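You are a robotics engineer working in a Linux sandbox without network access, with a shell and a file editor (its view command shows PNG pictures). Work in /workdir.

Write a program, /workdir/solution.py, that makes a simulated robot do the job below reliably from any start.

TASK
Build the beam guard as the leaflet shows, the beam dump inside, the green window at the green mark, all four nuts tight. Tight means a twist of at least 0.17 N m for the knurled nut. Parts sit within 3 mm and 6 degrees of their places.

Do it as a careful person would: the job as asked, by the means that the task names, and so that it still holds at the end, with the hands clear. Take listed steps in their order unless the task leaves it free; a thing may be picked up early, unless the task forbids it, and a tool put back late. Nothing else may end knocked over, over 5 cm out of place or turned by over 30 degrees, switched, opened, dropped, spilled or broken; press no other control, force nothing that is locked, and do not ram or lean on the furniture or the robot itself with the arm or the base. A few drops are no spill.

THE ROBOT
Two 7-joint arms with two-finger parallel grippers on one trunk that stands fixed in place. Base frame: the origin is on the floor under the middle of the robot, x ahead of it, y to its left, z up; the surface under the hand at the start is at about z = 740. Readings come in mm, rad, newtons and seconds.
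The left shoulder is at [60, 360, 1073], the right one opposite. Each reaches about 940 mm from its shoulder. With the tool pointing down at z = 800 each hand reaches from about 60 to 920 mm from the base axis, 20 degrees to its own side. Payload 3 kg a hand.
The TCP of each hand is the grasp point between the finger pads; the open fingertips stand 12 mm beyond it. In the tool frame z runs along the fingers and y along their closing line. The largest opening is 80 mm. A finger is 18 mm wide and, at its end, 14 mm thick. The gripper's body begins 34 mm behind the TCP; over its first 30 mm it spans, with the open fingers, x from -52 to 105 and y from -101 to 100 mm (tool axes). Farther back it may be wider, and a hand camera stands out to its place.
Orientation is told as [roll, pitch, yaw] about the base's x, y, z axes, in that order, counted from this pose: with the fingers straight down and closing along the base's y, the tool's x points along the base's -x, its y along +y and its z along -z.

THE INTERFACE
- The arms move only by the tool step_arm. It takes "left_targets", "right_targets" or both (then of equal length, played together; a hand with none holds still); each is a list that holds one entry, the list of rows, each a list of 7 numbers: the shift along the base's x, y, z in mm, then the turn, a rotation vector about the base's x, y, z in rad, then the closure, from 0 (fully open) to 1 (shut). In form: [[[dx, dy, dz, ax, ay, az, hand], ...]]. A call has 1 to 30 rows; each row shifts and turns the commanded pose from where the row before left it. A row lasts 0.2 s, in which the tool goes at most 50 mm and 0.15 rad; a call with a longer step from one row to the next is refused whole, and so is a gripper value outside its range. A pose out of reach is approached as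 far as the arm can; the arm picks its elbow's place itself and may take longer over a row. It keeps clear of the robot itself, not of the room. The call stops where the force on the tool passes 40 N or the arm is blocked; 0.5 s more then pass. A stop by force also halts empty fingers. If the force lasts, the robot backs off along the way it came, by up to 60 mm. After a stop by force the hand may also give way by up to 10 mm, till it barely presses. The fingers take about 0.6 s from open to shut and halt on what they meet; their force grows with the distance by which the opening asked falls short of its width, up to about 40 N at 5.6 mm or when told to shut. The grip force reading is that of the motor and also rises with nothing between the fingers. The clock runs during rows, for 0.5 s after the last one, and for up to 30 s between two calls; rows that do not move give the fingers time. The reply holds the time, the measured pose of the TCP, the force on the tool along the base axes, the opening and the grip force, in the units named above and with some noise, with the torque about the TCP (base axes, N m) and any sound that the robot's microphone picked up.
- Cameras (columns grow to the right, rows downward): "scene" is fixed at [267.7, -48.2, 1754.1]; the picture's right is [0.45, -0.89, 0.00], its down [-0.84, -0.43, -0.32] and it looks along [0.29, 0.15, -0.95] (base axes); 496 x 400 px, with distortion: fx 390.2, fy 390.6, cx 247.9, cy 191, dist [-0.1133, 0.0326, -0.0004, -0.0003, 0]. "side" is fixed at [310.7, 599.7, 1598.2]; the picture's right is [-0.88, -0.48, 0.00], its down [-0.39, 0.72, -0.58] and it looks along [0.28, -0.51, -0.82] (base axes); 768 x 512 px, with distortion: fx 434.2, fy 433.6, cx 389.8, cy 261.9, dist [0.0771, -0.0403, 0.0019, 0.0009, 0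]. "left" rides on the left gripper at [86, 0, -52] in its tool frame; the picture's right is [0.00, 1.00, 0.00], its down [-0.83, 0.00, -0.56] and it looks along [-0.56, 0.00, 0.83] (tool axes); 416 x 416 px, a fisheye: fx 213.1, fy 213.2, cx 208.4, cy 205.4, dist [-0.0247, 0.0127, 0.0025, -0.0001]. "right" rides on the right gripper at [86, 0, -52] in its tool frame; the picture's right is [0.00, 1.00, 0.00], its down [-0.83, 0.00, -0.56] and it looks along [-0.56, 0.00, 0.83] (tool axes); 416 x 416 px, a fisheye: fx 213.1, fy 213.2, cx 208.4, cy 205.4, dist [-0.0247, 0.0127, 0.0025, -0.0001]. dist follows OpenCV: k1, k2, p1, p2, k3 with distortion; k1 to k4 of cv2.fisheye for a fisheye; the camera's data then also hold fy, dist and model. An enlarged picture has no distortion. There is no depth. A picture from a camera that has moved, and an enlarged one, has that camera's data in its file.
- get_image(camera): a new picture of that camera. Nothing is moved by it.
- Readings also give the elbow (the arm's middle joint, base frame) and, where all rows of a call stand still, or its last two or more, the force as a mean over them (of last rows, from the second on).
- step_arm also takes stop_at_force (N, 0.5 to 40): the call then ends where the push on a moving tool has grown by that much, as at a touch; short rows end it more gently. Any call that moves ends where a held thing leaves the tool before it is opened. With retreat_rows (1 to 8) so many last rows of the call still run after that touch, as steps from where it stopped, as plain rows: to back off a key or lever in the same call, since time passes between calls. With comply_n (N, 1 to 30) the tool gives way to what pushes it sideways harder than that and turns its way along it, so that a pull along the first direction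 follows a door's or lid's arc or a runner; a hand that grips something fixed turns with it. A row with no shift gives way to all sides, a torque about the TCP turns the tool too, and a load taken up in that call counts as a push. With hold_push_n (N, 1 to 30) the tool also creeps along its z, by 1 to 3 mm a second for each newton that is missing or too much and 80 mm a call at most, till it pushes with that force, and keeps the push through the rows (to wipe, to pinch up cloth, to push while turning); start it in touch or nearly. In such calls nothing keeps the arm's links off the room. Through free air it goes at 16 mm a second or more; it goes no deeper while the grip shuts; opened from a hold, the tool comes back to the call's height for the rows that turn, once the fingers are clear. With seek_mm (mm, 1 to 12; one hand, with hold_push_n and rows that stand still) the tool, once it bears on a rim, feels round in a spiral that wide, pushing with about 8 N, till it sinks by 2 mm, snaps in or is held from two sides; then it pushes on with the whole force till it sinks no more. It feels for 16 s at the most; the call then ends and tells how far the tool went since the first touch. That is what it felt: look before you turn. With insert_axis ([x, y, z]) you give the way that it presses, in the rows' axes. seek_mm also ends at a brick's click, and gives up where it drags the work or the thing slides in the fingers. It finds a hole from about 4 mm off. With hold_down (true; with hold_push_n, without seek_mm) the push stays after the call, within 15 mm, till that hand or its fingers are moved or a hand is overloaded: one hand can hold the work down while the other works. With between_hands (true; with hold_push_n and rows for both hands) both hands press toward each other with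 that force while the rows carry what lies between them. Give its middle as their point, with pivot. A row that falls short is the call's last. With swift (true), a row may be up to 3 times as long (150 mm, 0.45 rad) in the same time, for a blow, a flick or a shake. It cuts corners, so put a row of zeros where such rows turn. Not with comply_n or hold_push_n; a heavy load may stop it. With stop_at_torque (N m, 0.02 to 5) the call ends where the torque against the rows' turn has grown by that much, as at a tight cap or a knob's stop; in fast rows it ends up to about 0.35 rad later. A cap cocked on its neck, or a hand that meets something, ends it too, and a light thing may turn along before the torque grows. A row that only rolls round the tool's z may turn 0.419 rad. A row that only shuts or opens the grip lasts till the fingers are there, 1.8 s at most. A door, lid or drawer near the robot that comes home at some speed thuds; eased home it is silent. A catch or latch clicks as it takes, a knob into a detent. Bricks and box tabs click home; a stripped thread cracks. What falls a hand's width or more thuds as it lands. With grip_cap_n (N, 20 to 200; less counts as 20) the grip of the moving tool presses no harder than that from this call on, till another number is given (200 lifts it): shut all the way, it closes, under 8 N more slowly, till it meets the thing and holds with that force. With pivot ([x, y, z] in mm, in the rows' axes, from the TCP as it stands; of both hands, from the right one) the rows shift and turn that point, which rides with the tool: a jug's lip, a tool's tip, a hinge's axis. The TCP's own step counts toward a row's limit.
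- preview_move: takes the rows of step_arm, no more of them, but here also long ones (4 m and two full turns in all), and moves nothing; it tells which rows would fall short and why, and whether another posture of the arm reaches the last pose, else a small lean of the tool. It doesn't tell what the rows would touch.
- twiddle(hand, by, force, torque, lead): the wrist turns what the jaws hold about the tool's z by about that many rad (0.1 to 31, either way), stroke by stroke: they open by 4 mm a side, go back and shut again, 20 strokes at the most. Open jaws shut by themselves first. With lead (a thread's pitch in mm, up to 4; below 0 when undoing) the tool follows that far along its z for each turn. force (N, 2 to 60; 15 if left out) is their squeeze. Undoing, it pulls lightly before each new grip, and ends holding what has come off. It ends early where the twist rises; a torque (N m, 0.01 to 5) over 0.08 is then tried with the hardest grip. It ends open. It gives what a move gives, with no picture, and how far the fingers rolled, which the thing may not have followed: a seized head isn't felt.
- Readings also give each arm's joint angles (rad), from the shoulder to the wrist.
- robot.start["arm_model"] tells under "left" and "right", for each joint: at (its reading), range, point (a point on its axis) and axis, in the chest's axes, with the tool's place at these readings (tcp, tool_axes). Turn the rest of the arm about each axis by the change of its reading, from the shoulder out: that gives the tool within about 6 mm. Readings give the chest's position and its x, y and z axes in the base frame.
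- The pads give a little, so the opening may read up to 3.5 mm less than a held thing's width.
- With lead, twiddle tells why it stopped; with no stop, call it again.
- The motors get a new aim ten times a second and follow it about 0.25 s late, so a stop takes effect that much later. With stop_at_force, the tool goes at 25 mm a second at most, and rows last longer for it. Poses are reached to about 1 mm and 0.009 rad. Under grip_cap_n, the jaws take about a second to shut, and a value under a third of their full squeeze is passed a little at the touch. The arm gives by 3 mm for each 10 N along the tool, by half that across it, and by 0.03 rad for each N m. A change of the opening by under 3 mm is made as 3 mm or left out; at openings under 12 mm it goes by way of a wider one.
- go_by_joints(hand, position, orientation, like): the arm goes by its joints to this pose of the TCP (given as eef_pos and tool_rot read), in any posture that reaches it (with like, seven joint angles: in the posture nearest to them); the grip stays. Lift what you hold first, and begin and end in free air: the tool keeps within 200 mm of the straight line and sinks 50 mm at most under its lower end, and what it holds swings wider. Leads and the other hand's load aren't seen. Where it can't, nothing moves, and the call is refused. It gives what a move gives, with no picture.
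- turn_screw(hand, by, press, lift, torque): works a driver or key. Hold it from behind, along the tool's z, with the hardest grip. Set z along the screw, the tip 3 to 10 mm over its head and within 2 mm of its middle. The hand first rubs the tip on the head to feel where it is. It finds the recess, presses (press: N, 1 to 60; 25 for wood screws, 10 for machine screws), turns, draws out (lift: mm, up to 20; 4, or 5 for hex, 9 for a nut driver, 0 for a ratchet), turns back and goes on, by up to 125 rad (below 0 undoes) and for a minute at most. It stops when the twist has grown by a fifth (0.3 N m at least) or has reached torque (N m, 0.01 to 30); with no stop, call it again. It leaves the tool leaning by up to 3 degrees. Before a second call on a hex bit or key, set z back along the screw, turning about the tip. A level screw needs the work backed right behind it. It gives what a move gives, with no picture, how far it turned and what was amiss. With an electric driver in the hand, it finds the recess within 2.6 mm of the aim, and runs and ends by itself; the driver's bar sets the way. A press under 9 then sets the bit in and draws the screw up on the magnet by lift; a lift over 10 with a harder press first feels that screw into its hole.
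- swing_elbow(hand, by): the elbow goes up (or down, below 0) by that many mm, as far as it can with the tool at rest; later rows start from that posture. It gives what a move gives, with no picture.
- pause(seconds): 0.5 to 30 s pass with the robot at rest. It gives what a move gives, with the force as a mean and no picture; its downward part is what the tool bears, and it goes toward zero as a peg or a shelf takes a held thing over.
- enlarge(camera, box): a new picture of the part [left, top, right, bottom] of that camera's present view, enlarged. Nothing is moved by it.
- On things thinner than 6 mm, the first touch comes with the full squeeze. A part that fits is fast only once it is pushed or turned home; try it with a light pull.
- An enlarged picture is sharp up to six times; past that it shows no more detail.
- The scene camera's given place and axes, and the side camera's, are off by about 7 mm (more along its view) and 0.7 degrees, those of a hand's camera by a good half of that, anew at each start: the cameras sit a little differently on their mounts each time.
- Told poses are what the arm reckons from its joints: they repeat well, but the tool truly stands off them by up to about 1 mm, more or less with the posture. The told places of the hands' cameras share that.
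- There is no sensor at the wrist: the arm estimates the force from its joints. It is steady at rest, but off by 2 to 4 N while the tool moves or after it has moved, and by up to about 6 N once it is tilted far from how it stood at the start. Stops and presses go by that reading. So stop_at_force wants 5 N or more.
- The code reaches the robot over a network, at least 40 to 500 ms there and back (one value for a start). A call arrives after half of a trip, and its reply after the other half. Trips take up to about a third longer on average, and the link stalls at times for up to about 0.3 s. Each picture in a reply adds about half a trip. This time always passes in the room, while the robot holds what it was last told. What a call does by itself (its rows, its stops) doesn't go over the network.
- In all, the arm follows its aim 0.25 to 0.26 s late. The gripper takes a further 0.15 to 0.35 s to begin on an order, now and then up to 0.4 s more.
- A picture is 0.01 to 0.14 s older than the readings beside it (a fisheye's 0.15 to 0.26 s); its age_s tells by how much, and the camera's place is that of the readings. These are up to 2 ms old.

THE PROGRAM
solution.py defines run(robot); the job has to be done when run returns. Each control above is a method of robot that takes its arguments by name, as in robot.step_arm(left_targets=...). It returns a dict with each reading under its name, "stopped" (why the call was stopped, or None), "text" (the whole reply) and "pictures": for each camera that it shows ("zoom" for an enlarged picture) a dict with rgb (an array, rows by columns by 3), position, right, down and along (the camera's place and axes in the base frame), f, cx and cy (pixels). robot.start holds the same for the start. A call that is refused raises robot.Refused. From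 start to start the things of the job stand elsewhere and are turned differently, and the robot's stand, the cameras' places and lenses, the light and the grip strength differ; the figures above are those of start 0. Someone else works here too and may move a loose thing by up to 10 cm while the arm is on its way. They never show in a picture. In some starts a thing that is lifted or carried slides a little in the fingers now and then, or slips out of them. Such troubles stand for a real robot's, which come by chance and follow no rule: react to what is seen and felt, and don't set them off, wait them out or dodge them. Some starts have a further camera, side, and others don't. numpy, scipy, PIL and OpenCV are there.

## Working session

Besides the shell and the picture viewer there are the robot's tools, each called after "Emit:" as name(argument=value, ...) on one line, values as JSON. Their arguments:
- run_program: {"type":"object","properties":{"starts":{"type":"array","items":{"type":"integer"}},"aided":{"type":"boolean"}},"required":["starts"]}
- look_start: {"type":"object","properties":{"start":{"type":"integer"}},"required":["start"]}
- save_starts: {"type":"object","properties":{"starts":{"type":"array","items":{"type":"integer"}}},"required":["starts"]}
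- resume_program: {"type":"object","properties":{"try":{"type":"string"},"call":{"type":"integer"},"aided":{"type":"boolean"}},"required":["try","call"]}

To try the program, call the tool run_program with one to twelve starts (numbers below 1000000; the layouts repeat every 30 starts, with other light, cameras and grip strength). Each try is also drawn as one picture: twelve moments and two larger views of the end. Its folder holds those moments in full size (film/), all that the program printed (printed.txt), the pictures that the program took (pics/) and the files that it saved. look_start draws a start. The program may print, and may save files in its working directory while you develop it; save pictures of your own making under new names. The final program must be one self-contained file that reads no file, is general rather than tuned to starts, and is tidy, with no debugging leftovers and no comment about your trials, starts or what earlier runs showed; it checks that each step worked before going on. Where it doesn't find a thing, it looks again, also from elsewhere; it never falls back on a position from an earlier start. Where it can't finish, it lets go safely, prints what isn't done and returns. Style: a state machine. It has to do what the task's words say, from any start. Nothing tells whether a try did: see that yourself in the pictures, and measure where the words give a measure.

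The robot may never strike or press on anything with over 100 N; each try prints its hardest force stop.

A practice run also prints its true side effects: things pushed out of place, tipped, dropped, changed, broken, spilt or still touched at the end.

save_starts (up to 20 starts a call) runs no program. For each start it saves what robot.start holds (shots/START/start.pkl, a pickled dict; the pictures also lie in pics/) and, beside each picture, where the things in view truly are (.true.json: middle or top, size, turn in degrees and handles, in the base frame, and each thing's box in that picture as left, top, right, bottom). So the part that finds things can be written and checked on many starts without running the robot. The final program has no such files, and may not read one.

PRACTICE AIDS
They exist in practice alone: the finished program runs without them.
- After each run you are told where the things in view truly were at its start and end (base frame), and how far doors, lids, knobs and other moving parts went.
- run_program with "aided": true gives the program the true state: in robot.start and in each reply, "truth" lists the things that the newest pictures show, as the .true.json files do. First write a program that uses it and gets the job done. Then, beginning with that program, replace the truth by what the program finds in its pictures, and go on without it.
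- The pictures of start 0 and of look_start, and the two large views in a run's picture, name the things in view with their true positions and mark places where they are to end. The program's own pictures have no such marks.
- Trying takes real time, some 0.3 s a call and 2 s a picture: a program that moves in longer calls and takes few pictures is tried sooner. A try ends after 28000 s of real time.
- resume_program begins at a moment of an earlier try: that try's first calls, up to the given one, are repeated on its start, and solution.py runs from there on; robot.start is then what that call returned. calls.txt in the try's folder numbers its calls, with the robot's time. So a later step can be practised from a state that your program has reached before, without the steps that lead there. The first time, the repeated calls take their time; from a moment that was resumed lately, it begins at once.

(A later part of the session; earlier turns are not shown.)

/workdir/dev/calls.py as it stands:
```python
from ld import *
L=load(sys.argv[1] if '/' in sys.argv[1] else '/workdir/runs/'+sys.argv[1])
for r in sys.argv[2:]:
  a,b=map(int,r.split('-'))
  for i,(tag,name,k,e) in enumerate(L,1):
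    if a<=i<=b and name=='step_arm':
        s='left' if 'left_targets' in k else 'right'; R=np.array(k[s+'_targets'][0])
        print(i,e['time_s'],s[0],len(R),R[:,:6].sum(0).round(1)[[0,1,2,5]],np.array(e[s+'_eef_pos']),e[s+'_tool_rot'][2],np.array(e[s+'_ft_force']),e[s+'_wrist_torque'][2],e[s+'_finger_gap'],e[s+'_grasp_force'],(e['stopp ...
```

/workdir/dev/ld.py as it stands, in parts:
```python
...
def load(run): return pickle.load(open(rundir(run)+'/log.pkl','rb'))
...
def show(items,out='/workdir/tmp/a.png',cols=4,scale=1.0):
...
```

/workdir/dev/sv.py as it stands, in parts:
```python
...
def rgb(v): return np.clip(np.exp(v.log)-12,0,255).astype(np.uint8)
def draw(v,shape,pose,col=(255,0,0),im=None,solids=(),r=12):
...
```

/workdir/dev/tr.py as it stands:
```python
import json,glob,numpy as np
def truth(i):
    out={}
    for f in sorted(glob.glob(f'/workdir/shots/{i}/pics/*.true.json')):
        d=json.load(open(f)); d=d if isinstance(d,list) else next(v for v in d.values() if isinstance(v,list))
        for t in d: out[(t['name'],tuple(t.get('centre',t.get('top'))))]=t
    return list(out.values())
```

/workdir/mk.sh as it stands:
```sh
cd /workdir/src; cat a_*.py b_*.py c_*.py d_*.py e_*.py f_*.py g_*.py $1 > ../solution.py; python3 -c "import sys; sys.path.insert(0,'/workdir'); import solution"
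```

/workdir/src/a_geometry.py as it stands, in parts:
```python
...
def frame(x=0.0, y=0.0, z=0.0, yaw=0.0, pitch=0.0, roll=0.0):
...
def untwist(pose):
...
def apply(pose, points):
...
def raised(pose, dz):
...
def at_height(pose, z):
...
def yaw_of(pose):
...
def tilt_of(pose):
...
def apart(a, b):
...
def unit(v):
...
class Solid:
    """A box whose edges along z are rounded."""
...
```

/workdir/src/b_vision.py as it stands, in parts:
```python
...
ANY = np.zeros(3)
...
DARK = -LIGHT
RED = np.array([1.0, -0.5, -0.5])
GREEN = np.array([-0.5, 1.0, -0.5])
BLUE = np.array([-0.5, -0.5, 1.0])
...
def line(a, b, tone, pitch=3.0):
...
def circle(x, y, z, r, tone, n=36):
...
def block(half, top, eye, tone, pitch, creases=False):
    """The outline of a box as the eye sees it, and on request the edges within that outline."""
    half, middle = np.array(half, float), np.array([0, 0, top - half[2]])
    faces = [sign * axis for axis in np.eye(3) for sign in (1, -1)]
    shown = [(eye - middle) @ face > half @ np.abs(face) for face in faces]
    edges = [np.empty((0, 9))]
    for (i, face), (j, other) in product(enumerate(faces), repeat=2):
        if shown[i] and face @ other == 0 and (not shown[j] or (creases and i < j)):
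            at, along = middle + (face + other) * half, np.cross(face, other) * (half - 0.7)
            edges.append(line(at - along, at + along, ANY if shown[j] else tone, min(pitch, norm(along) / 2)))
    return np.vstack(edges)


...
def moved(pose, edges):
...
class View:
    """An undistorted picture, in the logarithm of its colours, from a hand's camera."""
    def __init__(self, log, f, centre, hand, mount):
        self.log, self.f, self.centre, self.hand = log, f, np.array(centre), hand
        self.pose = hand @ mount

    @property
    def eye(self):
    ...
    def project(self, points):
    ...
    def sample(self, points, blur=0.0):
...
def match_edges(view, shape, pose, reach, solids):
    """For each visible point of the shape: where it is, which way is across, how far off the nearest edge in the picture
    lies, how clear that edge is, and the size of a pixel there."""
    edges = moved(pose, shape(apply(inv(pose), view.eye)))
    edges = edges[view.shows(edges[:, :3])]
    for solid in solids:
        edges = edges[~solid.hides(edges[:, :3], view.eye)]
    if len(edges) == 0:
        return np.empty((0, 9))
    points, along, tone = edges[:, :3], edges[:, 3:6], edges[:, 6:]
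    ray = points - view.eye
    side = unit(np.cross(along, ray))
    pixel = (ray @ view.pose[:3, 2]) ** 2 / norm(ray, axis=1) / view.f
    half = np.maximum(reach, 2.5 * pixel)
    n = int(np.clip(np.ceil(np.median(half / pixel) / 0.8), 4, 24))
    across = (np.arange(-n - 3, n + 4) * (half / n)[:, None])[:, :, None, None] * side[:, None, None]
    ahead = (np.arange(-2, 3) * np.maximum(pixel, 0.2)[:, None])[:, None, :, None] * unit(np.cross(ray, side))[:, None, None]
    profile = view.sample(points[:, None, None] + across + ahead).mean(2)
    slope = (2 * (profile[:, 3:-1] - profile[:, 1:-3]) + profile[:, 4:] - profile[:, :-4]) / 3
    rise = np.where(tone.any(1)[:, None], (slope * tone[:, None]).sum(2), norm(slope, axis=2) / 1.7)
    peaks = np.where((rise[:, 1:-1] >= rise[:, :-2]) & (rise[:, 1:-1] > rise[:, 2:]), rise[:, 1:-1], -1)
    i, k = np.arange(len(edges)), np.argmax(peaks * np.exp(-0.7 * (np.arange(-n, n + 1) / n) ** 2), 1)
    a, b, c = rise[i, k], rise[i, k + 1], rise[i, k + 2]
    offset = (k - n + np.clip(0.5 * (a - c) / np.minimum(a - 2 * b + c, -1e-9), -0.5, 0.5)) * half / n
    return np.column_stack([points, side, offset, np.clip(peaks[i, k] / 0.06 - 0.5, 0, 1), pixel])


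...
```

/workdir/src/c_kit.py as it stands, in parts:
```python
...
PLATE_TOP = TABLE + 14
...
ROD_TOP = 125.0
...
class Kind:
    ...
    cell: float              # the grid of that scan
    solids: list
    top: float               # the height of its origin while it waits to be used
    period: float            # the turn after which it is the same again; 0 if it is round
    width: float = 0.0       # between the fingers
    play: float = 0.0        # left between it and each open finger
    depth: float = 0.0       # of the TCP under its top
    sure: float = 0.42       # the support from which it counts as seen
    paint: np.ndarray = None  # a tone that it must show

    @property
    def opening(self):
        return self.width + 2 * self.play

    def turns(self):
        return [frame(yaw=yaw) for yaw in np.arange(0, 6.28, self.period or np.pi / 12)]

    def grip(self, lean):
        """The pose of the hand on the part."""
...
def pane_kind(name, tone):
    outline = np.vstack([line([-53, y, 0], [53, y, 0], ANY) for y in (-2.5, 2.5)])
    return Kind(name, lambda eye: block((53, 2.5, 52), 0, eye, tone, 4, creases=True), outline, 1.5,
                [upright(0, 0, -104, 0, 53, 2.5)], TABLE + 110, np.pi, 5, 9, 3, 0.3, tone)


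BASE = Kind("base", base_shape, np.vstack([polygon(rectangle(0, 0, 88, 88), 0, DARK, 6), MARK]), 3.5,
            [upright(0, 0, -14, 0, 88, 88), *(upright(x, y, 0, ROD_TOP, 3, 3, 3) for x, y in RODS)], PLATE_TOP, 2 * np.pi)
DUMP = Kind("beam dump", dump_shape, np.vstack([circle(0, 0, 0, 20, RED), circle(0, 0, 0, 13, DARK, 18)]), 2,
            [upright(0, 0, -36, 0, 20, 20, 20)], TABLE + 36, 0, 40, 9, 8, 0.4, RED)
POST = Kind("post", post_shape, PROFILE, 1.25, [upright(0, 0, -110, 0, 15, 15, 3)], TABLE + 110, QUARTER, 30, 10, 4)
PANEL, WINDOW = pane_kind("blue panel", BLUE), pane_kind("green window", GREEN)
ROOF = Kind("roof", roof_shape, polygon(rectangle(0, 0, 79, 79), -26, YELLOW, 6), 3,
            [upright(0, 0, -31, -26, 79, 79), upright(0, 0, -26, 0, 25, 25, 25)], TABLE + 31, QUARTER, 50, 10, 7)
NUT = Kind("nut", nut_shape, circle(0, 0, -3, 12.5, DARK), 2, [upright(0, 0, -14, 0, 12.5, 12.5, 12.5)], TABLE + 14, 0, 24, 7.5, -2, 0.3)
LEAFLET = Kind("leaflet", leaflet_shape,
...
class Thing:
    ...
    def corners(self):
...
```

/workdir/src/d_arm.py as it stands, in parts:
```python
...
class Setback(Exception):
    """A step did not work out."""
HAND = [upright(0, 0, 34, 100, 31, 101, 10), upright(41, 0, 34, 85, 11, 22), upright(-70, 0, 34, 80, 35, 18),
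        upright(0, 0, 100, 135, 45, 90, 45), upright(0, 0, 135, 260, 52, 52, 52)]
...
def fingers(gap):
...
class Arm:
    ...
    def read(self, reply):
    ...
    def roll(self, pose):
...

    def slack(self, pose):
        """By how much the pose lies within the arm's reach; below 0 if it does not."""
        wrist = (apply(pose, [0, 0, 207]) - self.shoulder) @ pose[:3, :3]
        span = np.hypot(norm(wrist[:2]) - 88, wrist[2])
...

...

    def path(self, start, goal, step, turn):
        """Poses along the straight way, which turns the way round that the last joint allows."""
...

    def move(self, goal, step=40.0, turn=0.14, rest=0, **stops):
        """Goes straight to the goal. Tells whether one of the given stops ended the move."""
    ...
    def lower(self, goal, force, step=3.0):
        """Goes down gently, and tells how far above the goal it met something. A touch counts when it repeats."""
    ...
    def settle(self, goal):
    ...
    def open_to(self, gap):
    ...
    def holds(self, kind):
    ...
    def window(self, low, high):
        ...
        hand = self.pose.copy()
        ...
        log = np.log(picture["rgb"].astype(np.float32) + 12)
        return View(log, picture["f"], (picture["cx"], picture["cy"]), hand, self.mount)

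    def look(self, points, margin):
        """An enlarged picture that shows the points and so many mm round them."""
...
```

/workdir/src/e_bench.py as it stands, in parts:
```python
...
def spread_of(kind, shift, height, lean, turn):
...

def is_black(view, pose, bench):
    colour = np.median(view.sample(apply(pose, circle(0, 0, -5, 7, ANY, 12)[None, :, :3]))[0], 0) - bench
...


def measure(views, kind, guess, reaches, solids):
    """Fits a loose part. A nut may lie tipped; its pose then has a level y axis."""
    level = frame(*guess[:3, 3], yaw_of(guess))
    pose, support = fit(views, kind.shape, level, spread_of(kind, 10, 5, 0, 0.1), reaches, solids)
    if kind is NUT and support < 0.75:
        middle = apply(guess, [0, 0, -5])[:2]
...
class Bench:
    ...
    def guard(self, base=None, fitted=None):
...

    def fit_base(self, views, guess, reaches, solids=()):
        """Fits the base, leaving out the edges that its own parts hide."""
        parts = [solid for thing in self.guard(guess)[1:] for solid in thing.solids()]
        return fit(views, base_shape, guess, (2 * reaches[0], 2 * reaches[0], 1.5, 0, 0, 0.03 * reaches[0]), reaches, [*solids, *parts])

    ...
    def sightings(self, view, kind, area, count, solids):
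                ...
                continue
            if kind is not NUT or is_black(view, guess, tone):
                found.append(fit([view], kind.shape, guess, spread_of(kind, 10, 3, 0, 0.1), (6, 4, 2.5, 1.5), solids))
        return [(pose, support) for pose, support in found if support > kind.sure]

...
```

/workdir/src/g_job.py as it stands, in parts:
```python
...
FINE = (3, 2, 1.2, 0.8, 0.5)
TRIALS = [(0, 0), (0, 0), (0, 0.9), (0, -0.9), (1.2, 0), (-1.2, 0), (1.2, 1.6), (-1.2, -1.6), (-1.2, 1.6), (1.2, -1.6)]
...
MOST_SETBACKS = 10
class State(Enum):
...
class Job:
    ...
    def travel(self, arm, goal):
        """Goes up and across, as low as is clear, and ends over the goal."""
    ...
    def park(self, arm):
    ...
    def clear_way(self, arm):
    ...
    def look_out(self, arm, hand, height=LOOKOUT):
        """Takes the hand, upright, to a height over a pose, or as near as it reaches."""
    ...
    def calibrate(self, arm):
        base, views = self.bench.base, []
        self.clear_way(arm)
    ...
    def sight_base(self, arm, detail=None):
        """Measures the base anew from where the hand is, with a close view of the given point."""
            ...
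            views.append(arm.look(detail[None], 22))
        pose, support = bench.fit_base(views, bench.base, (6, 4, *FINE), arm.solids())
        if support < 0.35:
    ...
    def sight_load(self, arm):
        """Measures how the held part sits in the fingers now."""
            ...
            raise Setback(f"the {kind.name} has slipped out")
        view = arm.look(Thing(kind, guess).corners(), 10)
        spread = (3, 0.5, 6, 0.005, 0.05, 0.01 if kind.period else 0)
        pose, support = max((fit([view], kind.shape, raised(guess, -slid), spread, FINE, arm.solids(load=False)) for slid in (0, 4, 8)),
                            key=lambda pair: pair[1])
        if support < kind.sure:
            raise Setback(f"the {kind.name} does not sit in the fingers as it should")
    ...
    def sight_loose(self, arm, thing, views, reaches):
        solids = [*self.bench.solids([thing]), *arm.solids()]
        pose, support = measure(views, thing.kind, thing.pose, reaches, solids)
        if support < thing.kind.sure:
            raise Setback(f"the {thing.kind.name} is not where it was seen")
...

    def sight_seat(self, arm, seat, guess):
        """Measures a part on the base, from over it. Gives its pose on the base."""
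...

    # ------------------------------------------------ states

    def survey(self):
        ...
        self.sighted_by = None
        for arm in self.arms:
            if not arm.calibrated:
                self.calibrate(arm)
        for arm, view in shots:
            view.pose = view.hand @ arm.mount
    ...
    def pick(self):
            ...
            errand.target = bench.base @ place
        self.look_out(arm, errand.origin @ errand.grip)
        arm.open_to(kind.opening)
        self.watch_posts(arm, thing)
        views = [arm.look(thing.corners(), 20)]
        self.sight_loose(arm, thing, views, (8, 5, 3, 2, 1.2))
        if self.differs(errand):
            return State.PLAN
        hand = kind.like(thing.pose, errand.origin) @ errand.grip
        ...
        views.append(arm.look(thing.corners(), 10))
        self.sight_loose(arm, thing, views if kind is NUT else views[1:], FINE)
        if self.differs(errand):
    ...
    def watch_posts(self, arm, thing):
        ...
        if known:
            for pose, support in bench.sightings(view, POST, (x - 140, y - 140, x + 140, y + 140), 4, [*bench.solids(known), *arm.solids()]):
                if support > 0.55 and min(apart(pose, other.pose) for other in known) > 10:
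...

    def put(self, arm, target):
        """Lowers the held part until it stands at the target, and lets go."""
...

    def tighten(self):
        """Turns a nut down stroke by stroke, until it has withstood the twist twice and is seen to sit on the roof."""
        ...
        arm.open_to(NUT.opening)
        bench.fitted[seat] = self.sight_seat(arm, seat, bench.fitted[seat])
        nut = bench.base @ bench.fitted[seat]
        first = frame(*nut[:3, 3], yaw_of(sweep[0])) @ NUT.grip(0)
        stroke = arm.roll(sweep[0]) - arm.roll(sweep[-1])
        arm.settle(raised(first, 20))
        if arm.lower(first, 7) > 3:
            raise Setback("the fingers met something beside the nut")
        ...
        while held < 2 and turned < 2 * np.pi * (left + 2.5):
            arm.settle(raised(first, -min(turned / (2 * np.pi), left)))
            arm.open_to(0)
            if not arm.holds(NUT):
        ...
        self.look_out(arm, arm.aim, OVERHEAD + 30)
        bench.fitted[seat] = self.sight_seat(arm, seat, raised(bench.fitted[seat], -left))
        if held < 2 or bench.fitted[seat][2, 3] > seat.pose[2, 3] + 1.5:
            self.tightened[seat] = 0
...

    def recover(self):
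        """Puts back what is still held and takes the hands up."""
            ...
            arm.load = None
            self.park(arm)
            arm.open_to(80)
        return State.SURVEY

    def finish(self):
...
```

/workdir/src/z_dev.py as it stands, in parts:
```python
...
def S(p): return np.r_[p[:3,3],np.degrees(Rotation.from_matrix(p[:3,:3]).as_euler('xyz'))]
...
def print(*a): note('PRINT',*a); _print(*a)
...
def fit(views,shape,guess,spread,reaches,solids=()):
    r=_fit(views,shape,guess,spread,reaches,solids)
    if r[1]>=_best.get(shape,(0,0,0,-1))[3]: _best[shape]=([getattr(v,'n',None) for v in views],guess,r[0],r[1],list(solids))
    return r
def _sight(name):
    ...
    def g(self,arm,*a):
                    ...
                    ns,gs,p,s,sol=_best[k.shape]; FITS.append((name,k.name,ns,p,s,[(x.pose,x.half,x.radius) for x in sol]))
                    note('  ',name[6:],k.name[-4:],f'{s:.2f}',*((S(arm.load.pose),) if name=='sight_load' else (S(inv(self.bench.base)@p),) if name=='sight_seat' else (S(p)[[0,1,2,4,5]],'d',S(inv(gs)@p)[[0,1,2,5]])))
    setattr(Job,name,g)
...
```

```bash
cd /workdir/dev; python3 calls.py 014_start3 356-368 405-426 | cut -c1-130; python3 calls.py 014_start3 733-751 | cut -c1-130
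```

```text
356 552.3 l 9 [ 59.3 -39.7 -27.   -0. ] [566.9   5.  904.2] 1.119 [-0.1  0.5 -0.1] -0.01 38.5 0.1  
357 553.5 l 3 [ 0.3  0.4  0.6 -0. ] [566.9   5.1 905.4] 1.119 [-1.2  0.2  0.7] 0.07 38.5 0.1  
358 554.7 l 3 [ 0.3  0.4 -0.2 -0. ] [567.1   5.9 905.4] 1.113 [-0.9  0.7  0.8] -0.13 38.5 0.0  
359 556.8 l 7 [  0.  -0. -20.   0.] [567.2   5.4 885.4] 1.112 [ 1.2 -1.1  0.7] -0.01 38.5 0.1  
360 558.0 l 3 [ 0.   0.1 -0.   0. ] [567.4   5.5 885.5] 1.112 [ 1.1 -1.2  0.7] -0.01 38.5 0.1  
361 559.4 l 2 [ 0.  0.  0. -0.] [566.7   5.8 885.3] 1.112 [-2.2  0.  -0.1] -0.06 24.0 40.0  
362 563.0 l 13 [ 0.  0.  0. -5.] [565.9   6.1 884.4] 2.367 [-4.   1.3  0.3] -0.15 24.0 40.0  
363 564.4 l 2 [0. 0. 0. 0.] [567.1   5.7 884.9] 2.368 [-0.8  0.7  0.2] -0.07 38.9 0.1  
364 567.6 l 13 [0. 0. 0. 5.] [567.4   5.9 885.1] 1.121 [-0.7  0.1  1.4] -0.18 38.9 0.1  
365 568.8 l 3 [ 0.3 -0.1 -0.7  0. ] [567.1   5.5 885. ] 1.11 [-0.9  0.4  1.5] -0.19 38.9 0.1  
366 570.2 l 2 [0. 0. 0. 0.] [566.3   6.  884.2] 1.108 [-3.5  1.6  1.6] -0.08 23.5 40.1  
367 573.5 l 13 [ 0.  0.  0. -5.] [566.    6.2 883.4] 2.369 [-5.1  2.2  2.2] -0.23 23.5 39.5  
368 574.9 l 2 [0. 0. 0. 0.] [567.7   5.7 884.2] 2.369 [-0.4  0.5  0.8] 0.03 39.6 0.0  
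405 646.5 l 21 [ 0.   0.   0.  -1.2] [566.9   6.4 880.4] -0.082 [-3.8  6.4 -1.3] -0.24 23.5 40.3  
406 648.3 l 2 [ 0.  0.  0. -0.] [566.9   6.5 880.4] -0.084 [ 0.1  1.1 -1.6] -0.06 38.5 0.1  
407 649.5 l 3 [0.  0.  0.  1.2] [567.3   5.6 881.4] 1.115 [-0.3  0.7  0.7] -0.08 38.5 0.1  
408 651.0 l 3 [ 0.2 -0.3 -0.3  0. ] [567.2   5.7 880. ] 1.115 [0.2 1.1 0.8] -0.07 38.5 0.1  
409 652.6 l 2 [0. 0. 0. 0.] [566.7   5.9 880. ] 1.115 [-2.9  2.1  1.4] -0.18 24.0 40.2  
410 657.4 l 13 [ 0.  0.  0. -5.] [567.1   6.3 879. ] 2.37 [-5.2  2.6  1. ] 0.1 24.0 39.7  
411 659.2 l 2 [ 0.  0.  0. -0.] [567.1   6.3 879.1] 2.367 [-1.7 -1.8  1. ] 0.1 38.9 0.0  
412 662.4 l 13 [0. 0. 0. 5.] [566.7   5.4 880.9] 1.12 [ 0.3 -1.5  0.6] -0.18 38.9 0.0  
413 663.6 l 3 [ 0.3 -0.2 -0.1  0. ] [567.9   5.1 880.5] 1.11 [-0.3 -1.  -0.4] -0.11 38.9 0.1  
414 664.8 l 3 [-0.4  0.4 -0.4  0. ] [566.7   5.5 879.9] 1.119 [-0.2 -0.2  0.4] -0.08 38.9 0.1  
415 666.0 l 3 [ 0.4  0.1  0.1 -0. ] [567.8   5.  879.7] 1.119 [-0.8 -0.5  1.4] 0.02 38.9 0.0  
416 667.4 l 2 [0. 0. 0. 0.] [566.6   5.6 879.4] 1.119 [-4.3  2.   1.2] 0.01 23.5 40.0  
417 670.6 l 13 [ 0.  0.  0. -5.] [567.6   6.2 879.2] 2.99 [-0.3  1.7  0.5] -0.19 23.5 39.7 row 13  
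418 672.0 l 2 [0. 0. 0. 0.] [567.5   6.  879.2] 2.995 [-1.1  1.   0.7] -0.11 39.6 0.1  
419 674.8 l 11 [0.  0.  0.  4.4] [567.6   6.1 878.8] 1.137 [-0.2  1.1  0.9] -0.13 39.6 0.1  
420 676.0 l 3 [-0.2 -0.5  0.9 -0. ] [567.4   5.3 879.7] 1.121 [-0.1  1.1  1. ] -0.04 39.6 0.1  
421 677.4 l 2 [ 0.  0.  0. -0.] [566.5   5.9 879.7] 1.12 [-2.5  2.9  1.3] -0.08 24.0 40.0  
422 678.4 l 21 [ 0.   0.   0.  -1.2] [566.3   5.5 879.7] 1.095 [-1.   2.1  2. ] -0.58 24.0 40.0 row 2 ( 
423 679.8 l 2 [ 0.  0.  0. -0.] [566.4   5.6 879.7] 1.096 [0.1 0.9 0.9] -0.36 38.9 0.1  
424 680.6 l 1 [0. 0. 0. 0.] [566.4   5.6 879.7] 1.122 [-0.2  0.8  1.2] -0.08 38.9 0.0  
425 681.8 l 2 [-57.3  40.2  34.3  -0. ] [509.3  45.3 913.3] 1.122 [ 0.3 -1.  -0.2] 0.02 38.9 0.1  
426 683.0 l 3 [-0.1  0.1 18.1 -0. ] [509.6  45.9 931.7] 1.122 [-0.4 -0.7 -0.4] -0.28 38.9 0.1  
733 1155.6 l 11 [ 87.8 -46.6 -30.9   0. ] [641.   56.9 901.1] 1.243 [0.4 0.7 0.7] -0.26 38.7 0.1  
734 1156.8 l 3 [-0.5  0.2 -0.1  0. ] [640.9  56.9 901.2] 1.251 [0.5 0.5 0.2] -0.27 38.7 0.0  
735 1158.0 l 3 [-0.4  0.2 -0.1 -0. ] [640.3  57.6 900.9] 1.246 [-0.2 -0.2 -0.2] -0.06 38.7 0.1  
736 1160.0 l 7 [  0.   -0.3 -19.9   0. ] [640.7  57.3 881.8] 1.246 [ 0.2 -0.8  2. ] -0.05 38.7 0.0  
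737 1161.2 l 3 [-0.1 -0.  -0.2  0. ] [640.7  57.3 881.6] 1.246 [ 0.4 -0.7  2. ] -0.05 38.7 0.0  
738 1162.4 l 3 [-0.3 -0.1 -0.4  0. ] [640.6  57.2 881.3] 1.246 [0.3 0.3 1.6] -0.03 38.7 0.0  
739 1163.8 l 2 [0. 0. 0. 0.] [640.8  57.2 881.3] 1.246 [ 1.2 -0.3  2. ] -0.08 24.0 40.4  
740 1164.8 l 13 [ 0.  0.  0. -5.] [640.1  57.1 881.1] 1.082 [-0.3 -0.3  2.2] 0.07 23.5 40.3 row 2 ( 
741 1166.2 l 2 [0. 0. 0. 0.] [640.1  57.2 881.1] 1.073 [1.5 1.  0.6] 0.02 39.6 0.0  
742 1167.0 l 1 [0.  0.  0.  0.2] [640.1  57.1 881.5] 1.243 [1.2 1.5 1. ] -0.16 39.6 0.1  
743 1168.2 l 3 [ 0.2  0.1 -0.2  0. ] [640.   56.9 881.4] 1.239 [1.1 1.5 1.1] -0.16 39.6 0.0  
744 1169.4 l 3 [ 0.2  0.2 -0.3  0. ] [640.6  58.  880.3] 1.245 [0.9 1.4 1. ] -0.02 39.6 0.1  
745 1170.6 l 3 [-0.2 -0.5  0.5  0. ] [640.2  57.  881.3] 1.245 [0.1 1.2 0.9] 0.05 39.6 0.0  
746 1172.0 l 2 [0. 0. 0. 0.] [640.2  57.1 881.3] 1.245 [-0.9  1.   1.8] 0.04 24.0 40.3  
747 1175.7 l 21 [ 0.   0.   0.  -1.2] [640.   57.2 881.2] 0.681 [ 0.2  0.6 -1.5] -0.09 23.5 39.6 row 11  
748 1177.1 l 2 [0. 0. 0. 0.] [640.   57.2 881.3] 0.684 [-0.4 -0.1 -1.4] -0.03 39.6 0.0  
749 1178.1 l 2 [0.  0.  0.  0.6] [639.8  57.9 881. ] 1.251 [ 1.3  0.2 -0.7] -0.2 39.6 0.0  
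750 1179.3 l 3 [-88.6  46.3  33.   -0. ] [551.4 103.7 913.8] 1.244 [ 0.9  0.4 -0.1] -0.05 39.6 0.1  
751 1180.5 l 3 [-0.  -0.  17.9  0. ] [551.4 103.6 931.6] 1.253 [ 0.5  0.4 -0.3] -0.09 39.6 0.1  
```

```bash
cd /workdir/dev; cat > fv.py <<'E'
from sv import *
KINDS={k.name:k for k in (BASE,DUMP,POST,PANEL,WINDOW,ROOF,NUT)}
_L={}
def LOG(run):
    if run not in _L: _L[run]=load('/workdir/runs/'+run)
    return _L[run]
def view(run,n,mount=None):
    e=LOG(run)[n-1][3]; p=e['pictures']['zoom']
    v=View(np.log(cv2.imdecode(p['rgb'],1).astype(np.float32)+12),p['f'],(p['cx'],p['cy']),e['hand'],e['mount'] if mount is None else mount); v.n=n; return v
def fits(run): return [(a,KINDS[k],ns,p,s,[Solid(*x) for x in sol]) for a,k,ns,p,s,sol in pickle.load(open(f'/workdir/runs/{run}/fits.pkl','rb'))]
def states(run):
    f=open(f'/workdir/runs/{run}/states.pkl','rb'); out=[]
    while True:
        try: out.append(pickle.load(f))
        except EOFError: return out
if __name__=='__main__':
    out=[]
    for arg in sys.argv[1:]:
        run,ns=arg.split(':'); F=fits(run)
        for n in map(int,ns.split(',')):
            v=view(run,n); f=[f for f in F if n in f[2]]
            out.append((f'{run[9:]}:{n} '+(f'{f[-1][0][6:]} {f[-1][4]:.2f}' if f else ''),draw(v,f[-1][1].shape,f[-1][3],solids=f[-1][5]) if f else rgb(v)))
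    show(out,cols=min(4,len(out)),scale=.9)
E
python3 fv.py 014_start0:199,202,211,220,235 014_start3:210,221,287; grep "loose anel\|loose ndow" ../runs/014_start3/notes.txt
```

```text
199 318    loose anel 0.69 [ 603.58 -260.54  849.52    0.     94.03] d [ 0.12 -0.42 -0.71 -0.39]
202 322    loose anel 0.80 [ 603.45 -259.33  849.05    0.     94.1 ] d [ 1.22  0.04 -0.47  0.06]
225 357    loose anel 0.84 [ 729.07 -252.45  849.8     0.     93.88] d [ 0.22  0.96  1.23 -0.11]
228 360    loose anel 0.80 [ 729.18 -252.29  849.49   -0.     93.58] d [ 0.15 -0.12 -0.3  -0.3 ]
249 392    loose anel 0.88 [ 687.36 -254.6   849.05   -0.     93.52] d [0.51 1.75 1.   1.14]
252 395    loose anel 0.68 [ 687.2  -254.7   849.2     0.     94.17] d [-0.09  0.17  0.14  0.65]
276 429    loose ndow 0.64 [ 645.7  -257.71  849.47    0.     94.05] d [ 0.76  0.28  0.12 -0.49]
279 432    loose ndow 0.50 [ 645.36 -257.68  850.04   -0.     93.9 ] d [ 0.05  0.33  0.57 -0.16]
```

View /workdir/tmp/a.png

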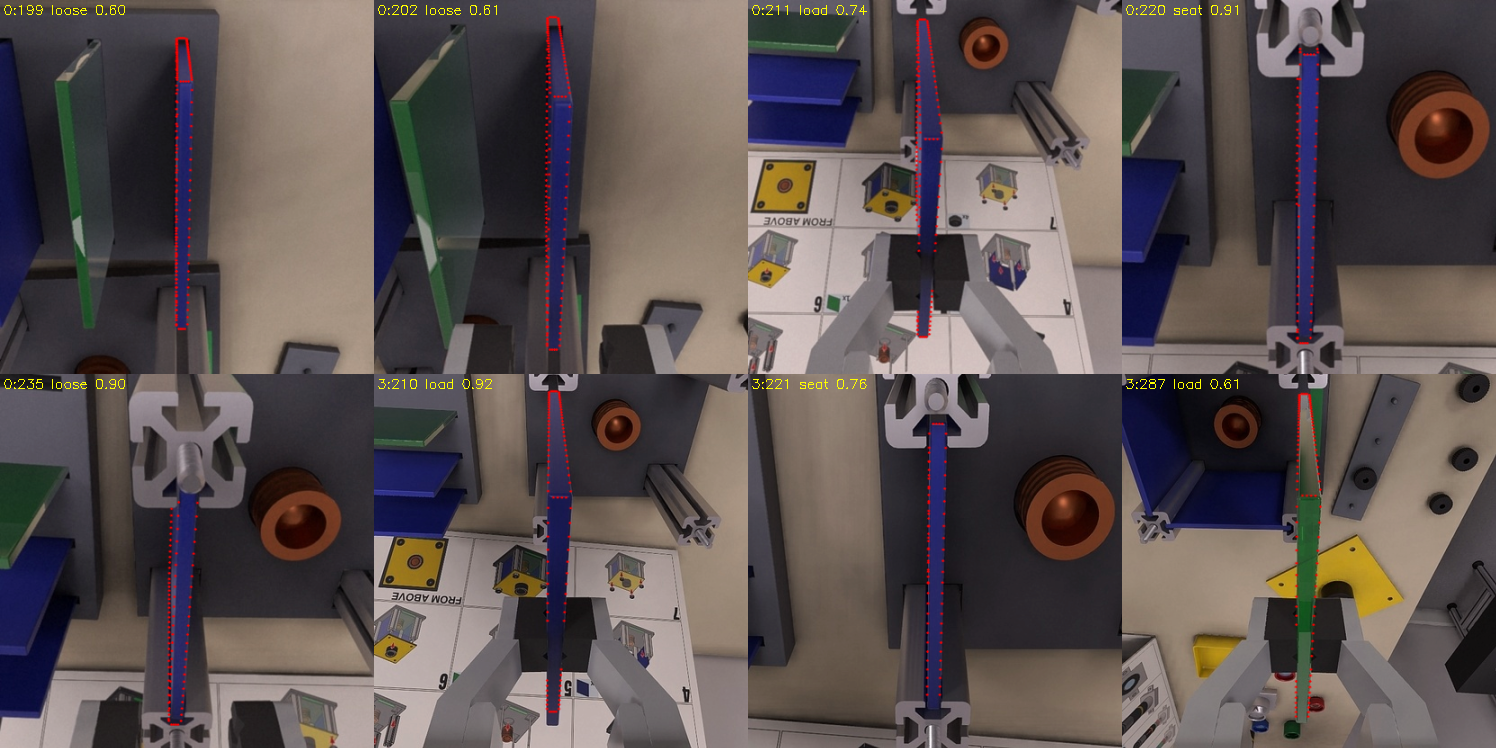

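```bash
cd /workdir/src; cat > ../dev/ed.py <<'E'
def ed(name,*pairs):
    p='/workdir/src/'+name; s=open(p).read()
    for a,b in zip(pairs[::2],pairs[1::2]):
        if isinstance(a,tuple):
            i=s.index(a[0]); j=s.index(a[1],i) if a[1] else len(s); s=s[:i]+b+s[j:]
        else:
            assert s.count(a)==1,(name,s.count(a),a); s=s.replace(a,b)
    open(p,'w').write(s)
E
cd ../dev; python3 - <<'E'
from ed import ed
ed('b_vision.py',"min(pitch, norm(along) / 2)))","min(pitch, norm(along) / (5 if creases else 2))))")
ed('d_arm.py',('    def slack(self, pose):','    def path('),'''    def span_slack(self, pose):
        """By how much the wrist lies within the arm's reach, as far as the elbow and the wrist's bend allow."""
        wrist = (apply(pose, [0, 0, 207]) - self.shoulder) @ pose[:3, :3]
        span = np.hypot(norm(wrist[:2]) - 88, wrist[2])
        forearm = np.arccos(np.clip((span ** 2 + 393 ** 2 - 327 ** 2) / (2 * 393 * span), -1, 1)) + 0.21
        bend = np.arctan2(norm(wrist[:2]) - 88, -wrist[2]) - forearm
        return min(706 - span, span - 235, 400 * (bend + 0.3))

    def slack(self, pose):
        return min(self.span_slack(pose), 200 * (self.roll_limit - abs(self.roll(pose))))

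    def within_reach(self, pose):
        for _ in range(40):
            if self.span_slack(pose) < 0:
                out = pose[:2, 3] - self.shoulder[:2]
                pose = frame(*unit(out) * 5 * np.sign(550 - norm(out))) @ pose
        return pose

''')
ed('e_bench.py',('def is_black','def measure'),'''def has_colour(view, kind, pose, bench):
    colour = np.median(view.sample(apply(pose, kind.patch[None]))[0], 0) - bench
    if kind is NUT:
        return colour @ DARK > 0.5 and 0 < colour @ BLUE < 0.3 and abs(colour @ GREEN) < 0.15
    return kind.paint is None or colour @ kind.paint > max(0.2, *(colour @ tone - 0.01 for tone in (RED, GREEN, BLUE)))


''',
'''            if kind is not NUT or is_black(view, guess, tone):
                found.append(fit([view], kind.shape, guess, spread_of(kind, 10, 3, 0, 0.1), (6, 4, 2.5, 1.5), solids))
        return [(pose, support) for pose, support in found if support > kind.sure]''',
'''            found.append(fit([view], kind.shape, guess, spread_of(kind, 10, 3, 0, 0.1), (6, 4, 2.5, 1.5), solids))
        return [(pose, support) for pose, support in found if support > kind.sure and has_colour(view, kind, pose, tone)]''',
'''    pose, support = fit(views, kind.shape, level, spread_of(kind, 10, 5, 0, 0.1), reaches, solids)
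''','''    sight = unit(views[0].eye - guess[:3, 3])
    pose, support = max((fit(views, kind.shape, frame(*sight * up / sight[2]) @ level, spread_of(kind, 10, 5, 0, 0.1), reaches, solids)
                         for up in ((0, 8) if kind is NUT else (0,))), key=lambda pair: pair[1])
''')
ed('c_kit.py','''    paint: np.ndarray = None  # a tone that it must show
''','''    paint: np.ndarray = None  # a tone that it must show
    patch: np.ndarray = None  # points that have its colour
''',"0.3, tone)","0.3, tone,\n                line([-50, 0, -1], [50, 0, -1], ANY)[:, :3])","0.4, RED)","0.4, RED, circle(0, 0, 0, 16, ANY)[:, :3])",
"-2, 0.3)","-2, 0.3,\n           None, circle(0, 0, -5, 7, ANY)[:, :3])")
ed('g_job.py',"base, views = self.bench.base, []","base, views = at_height(self.bench.base, PLATE_TOP), []",
'''        pose, support = max((fit([view], kind.shape, raised(guess, -slid), spread, FINE, arm.solids(load=False)) for slid in (0, 4, 8)),
                            key=lambda pair: pair[1])
''','''        pose, support = max((fit([view], kind.shape, raised(guess, -slid), spread, FINE, arm.solids(load=False)) for slid in (0, 4, 8, 12)),
                            key=lambda pair: pair[1] - 0.005 * abs(pair[0][2, 3] - guess[2, 3]))
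''',
('    def sight_seat','    # ------------------------------------------------ states'),'''    def step_aside(self, arm, distance):
        """Moves the hand sideways for a second angle of view, to the side with more reach."""
        self.travel(arm, max((arm.aim @ frame(0, side * distance) for side in (1, -1)), key=lambda pose: min(arm.slack(pose), 50) - pose[0, 3] / 99))

    def sight_seat(self, arm, seat, guess):
        """Measures a part on the base from two places over it. Gives its pose on the base, or None if it is not there."""
        bench = self.bench
        self.sight_base(arm)
        part = Thing(seat.kind, bench.base @ guess)
        top = part.corners()[part.corners()[:, 2] > part.pose[2, 3] - 40]
        views = [arm.look(top, 15)]
        self.step_aside(arm, 80)
        views.append(arm.look(top, 15))
        others = bench.guard(fitted={other: pose for other, pose in bench.fitted.items() if other is not seat})
        solids = [solid for thing in others for solid in thing.solids()]
        pose, support = max((fit(views, seat.kind.shape, raised(part.pose, up), spread_of(seat.kind, 2, 6, 0, 0.04), FINE, solids)
                             for up in (0, -3, 5)), key=lambda pair: pair[1])
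        return inv(bench.base) @ pose if support > seat.kind.sure else None

''',
'''        solids = [*self.bench.solids([thing]), *arm.solids()]
        pose, support = measure(views, thing.kind, thing.pose, reaches, solids)
''','''        pose, support = measure(views, thing.kind, thing.pose, reaches, self.bench.solids([thing]))
''',
"bench.fit_base(views, bench.base, (6, 4, *FINE), arm.solids())","bench.fit_base(views, bench.base, (6, 4, *FINE))",
"fit([view], kind.shape, raised(guess, -slid), spread, FINE, arm.solids(load=False))","fit([view], kind.shape, raised(guess, -slid), spread, FINE)",
'''        view = arm.look(Thing(kind, guess).corners(), 10)
''','''        view = arm.look(Thing(kind, guess).corners(), 15)
        view.screen = arm.solids(load=False)
''',
"[*bench.solids(known), *arm.solids()]","bench.solids(known)",
'''        self.look_out(arm, errand.origin @ errand.grip)
''','''        self.look_out(arm, errand.origin @ errand.grip)
''',
'''        views = [arm.look(thing.corners(), 20)]
''','''        views = [arm.look(thing.corners(), 20)]
        self.step_aside(arm, 70)
        views.append(arm.look(thing.corners(), 20))
''',"views if kind is NUT else views[1:], FINE","views[1:], FINE",
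('    def put(','    def tighten'),'''    def put(self, arm, aim, entry):
        """Lowers the held part to the pose that aim() gives, feeling round for the way in, and lets go."""
        kind = arm.load.kind
        for offset in TRIALS:
            target = aim()
            self.sight_load(arm)
            hand = target @ frame(*offset) @ inv(arm.load.pose)
            arm.move(raised(hand, entry + 10), step=12)
            arm.settle(raised(hand, entry + 5))
            above = arm.lower(raised(hand, -3), 7) - 3
            if above < min(entry - 3, 9):
                arm.open_to(kind.opening)
                arm.load = None
                arm.move(raised(arm.aim, 30), step=10)
                return target
            print(f"The {kind.name} stops {above:.0f} mm over its place.")
            arm.move(raised(arm.aim, max(entry + 10 - above, 10)), step=10)
        raise Setback(f"the {kind.name} does not go in")

    def put_loose(self, arm, target):
        def aim():
            self.travel(arm, target @ inv(arm.load.pose))
            return target

        kind = arm.load.kind
        self.put(arm, aim, 25)
        self.bench.loose.append(Thing(kind, frame(*target[:2, 3], kind.top, yaw_of(target)), shifted=True))

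    def set_down(self):
        self.put_loose(self.errand.arm, raised(self.errand.target, -3))
        return State.PLAN

    def insert(self):
        def aim():
            self.travel(arm, bench.base @ place @ inv(arm.load.pose))
            self.sight_base(arm, apply(bench.base, [*place[:2, 3], ROD_TOP - 5]) if seat.kind in (POST, NUT) else None)
            return bench.base @ place

        bench, arm, seat = self.bench, self.errand.arm, self.errand.seat
        place = inv(bench.base) @ self.errand.target
        self.errand.target = self.put(arm, aim, seat.entry)
        return State.CHECK

    def check(self):
        """Looks whether the part is in its seat. If it sits badly it counts as loose, to be taken again."""
        errand, bench = self.errand, self.bench
        arm, seat = errand.arm, errand.seat
        self.errand = None
        guess = raised(inv(bench.base) @ errand.target, 6 if seat.kind is NUT else 0)
        self.clear_way(arm)
        self.look_out(arm, errand.target @ errand.grip)
        bench.fitted[seat] = guess
        try:
            pose = self.sight_seat(arm, seat, guess)
        finally:
            del bench.fitted[seat]
        if pose is None:
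            return State.SURVEY
        error = untwist(inv(guess) @ pose)
        if norm(error[:2]) < (4 if seat.kind in (PANEL, WINDOW) else 2.5) and error[2] < 2.5 and abs(error[5]) < 0.09:
            bench.fitted[seat] = pose
            return State.PLAN
        bench.loose.append(Thing(seat.kind, bench.base @ pose))
        self.setbacks += 1
        return State.PLAN if self.setbacks < MOST_SETBACKS else State.GIVE_UP

''',
'''        bench.fitted[seat] = self.sight_seat(arm, seat, bench.fitted[seat])
        nut = bench.base @ bench.fitted[seat]
''','''        self.sight_nut(arm, seat, 0)
        nut = bench.base @ bench.fitted[seat]
''','''        arm.settle(raised(first, 20))
''','''        self.travel(arm, first)
        arm.settle(raised(first, 20))
''',"            arm.settle(raised(first, -min(turned / (2 * np.pi), left)))\n","            arm.move(raised(first, -min(turned / (2 * np.pi), left)))\n",
'''        bench.fitted[seat] = self.sight_seat(arm, seat, raised(bench.fitted[seat], -left))
''','''        self.sight_nut(arm, seat, left)
''','''    def recover(self):''','''    def sight_nut(self, arm, seat, sunk):
        pose = self.sight_seat(arm, seat, raised(self.bench.fitted[seat], -sunk))
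        if pose is None:
            raise Setback("a nut is not to be seen on its rod")
        self.bench.fitted[seat] = pose

    def recover(self):''',
'''        for arm in self.arms:
            if arm.load and arm.holds(arm.load.kind):
                self.put(arm, self.errand.origin)
''','''        dropped = False
        for arm in self.arms:
            if arm.load and arm.holds(arm.load.kind):
                self.put_loose(arm, self.errand.origin)
            dropped |= arm.load is not None
''','''            self.park(arm)
            arm.open_to(80)
        return State.SURVEY
''','''            self.park(arm)
            arm.open_to(80)
        return State.CHECK if dropped and self.errand.seat else State.SURVEY
''')
ed('b_vision.py','''        self.pose = hand @ mount
''','''        self.pose = hand @ mount
        self.screen = []     # the solids of the hand that were in the way
''',"    for solid in solids:\n        edges = edges[~solid.hides","    for solid in [*solids, *view.screen]:\n        edges = edges[~solid.hides")
ed('d_arm.py','''        return View(log, picture["f"], (picture["cx"], picture["cy"]), hand, self.mount)
''','''        view = View(log, picture["f"], (picture["cx"], picture["cy"]), hand, self.mount)
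        view.screen = self.solids()
        return view
''')
ed('e_bench.py',"def fit_base(self, views, guess, reaches, solids=()):","def fit_base(self, views, guess, reaches):","[*solids, *parts])","parts)")
ed('z_dev.py',"list(solids))","list(solids)+views[-1].screen)","(S(inv(self.bench.base)@p),) if name","(S(inv(self.bench.base)@p),) if name")
E
cat > ../src/y_ex.py <<'E'

_plan=Job.plan
def _ex_plan(self):
    if not hasattr(self,'todo'):
        try: return _plan(self)
        except Setback as e:
            print('EXERCISE',e); self.todo=[t.pose for t in self.bench.loose]
    while self.todo:
        p=self.todo[0]; t=min(self.bench.loose,key=lambda t:apart(t.pose,p))
        e=self.planner.errand(t,[t.pose@q for q in t.kind.turns()],self.bench.solids([t])) if apart(t.pose,p)<15 and tilt_of(t.pose)<.2 else None
        if e: self.errand=e; return State.PICK
        self.todo.pop(0)
    return State.DONE
Job.plan=_ex_plan
_sd=Job.set_down
def _ex_sd(self):
    if not hasattr(self,'todo'): return _sd(self)
    self.todo.pop(0); e=self.errand; a=e.arm
    self.travel(a,a.within_reach(frame(*self.bench.base[:2,3],900,yaw_of(a.aim)))); self.sight_load(a)
    self.put_loose(a,e.origin); return State.PLAN
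Job.set_down=_ex_sd
E
sh ../mk.sh "y_ex.py z_dev.py"; cat > t16.py <<'E'
from fv import *
for run,ns in(('014_start0',(211,298)),('014_start3',(210,236,262,287))):
    for n in ns:
        v=view(run,n); kind=WINDOW if n==287 else PANEL; g=v.hand@frame(z=3); sol=[s.moved(v.hand) for s in [HAND[0],*fingers(4.3)]]
        print(n,*[(S(inv(v.hand)@q)[[0,2,4]].round(1),round(float(s),2)) for q,s in (fit([v],kind.shape,raised(g,-d),(3,.5,6,.005,.05,.01),(3,2,1.2,.8,.5),sol) for d in(0,4,8,12))])
E
python3 t16.py
```

```text
211 (array([0.9, 0.8, 0.3]), 0.63) (array([ 2.5, -1.9,  0.8]), 0.75) (array([ 2.5, -1.9,  0.8]), 0.75) (array([ 2.1, -4.2,  0.3]), 0.62)
298 (array([1.7, 2.6, 2.8]), 0.65) (array([1.4, 0.3, 0.2]), 0.55) (array([-0.1, -5.1,  0.6]), 0.56) (array([ 0.5, -6.6,  0.7]), 0.52)
210 (array([1.3, 0.5, 1.1]), 0.86) (array([1.5, 0.1, 1.2]), 0.85) (array([-0.4, -0.8, -0.1]), 0.77) (array([-0.4, -2.2, -0.2]), 0.77)
236 (array([2.3, 0.1, 1.4]), 0.82) (array([ 2.6, -0.5,  1.5]), 0.82) (array([ 2.2, -1.4,  1.2]), 0.74) (array([ 1.5, -5.5,  0.3]), 0.64)
262 (array([-0.1,  5.1,  0.5]), 0.87) (array([1.6, 0.9, 1.1]), 0.85) (array([-0.1, -2.6, -0.3]), 0.66) (array([ 0.9, -8.2, -0.3]), 0.55)
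287 (array([0.4, 1.7, 0.2]), 0.5) (array([1. , 0.4, 0.4]), 0.47) (array([ 0.4, -3. , -0.3]), 0.57) (array([ 0.5, -4.1, -0.4]), 0.57)
```

```bash
cd /workdir/dev; cat > t17.py <<'E'
from fv import *
out=[]
for run,n in(('014_start3',210),('014_start3',262),('014_start0',211),('014_start3',287)):
    v=view(run,n); kind=WINDOW if n==287 else PANEL; g=v.hand@frame(z=3); im=rgb(v); K=6
    for pt in ((-53,0,-104),(-53,0,0),(53,0,0)):
        u=v.project(apply(g,pt)); c=cv2.resize(cv2.getRectSubPix(im,(40,60),tuple(map(float,u-.5))),None,fx=K,fy=K,interpolation=cv2.INTER_CUBIC)
        for dz in (0,-3):
          for s in(-1,1): w=(v.project(apply(g,np.add(pt,(0,2.5*s,dz))))-u+(20,30))*K; cv2.circle(c,tuple(map(int,w)),2,(255,0,0) if dz==0 else (255,255,0),-1)
        out.append((f'{n} {v.f:.0f}',c))
show(out,cols=6)
E
python3 t17.py
```

```text
(no output)
```

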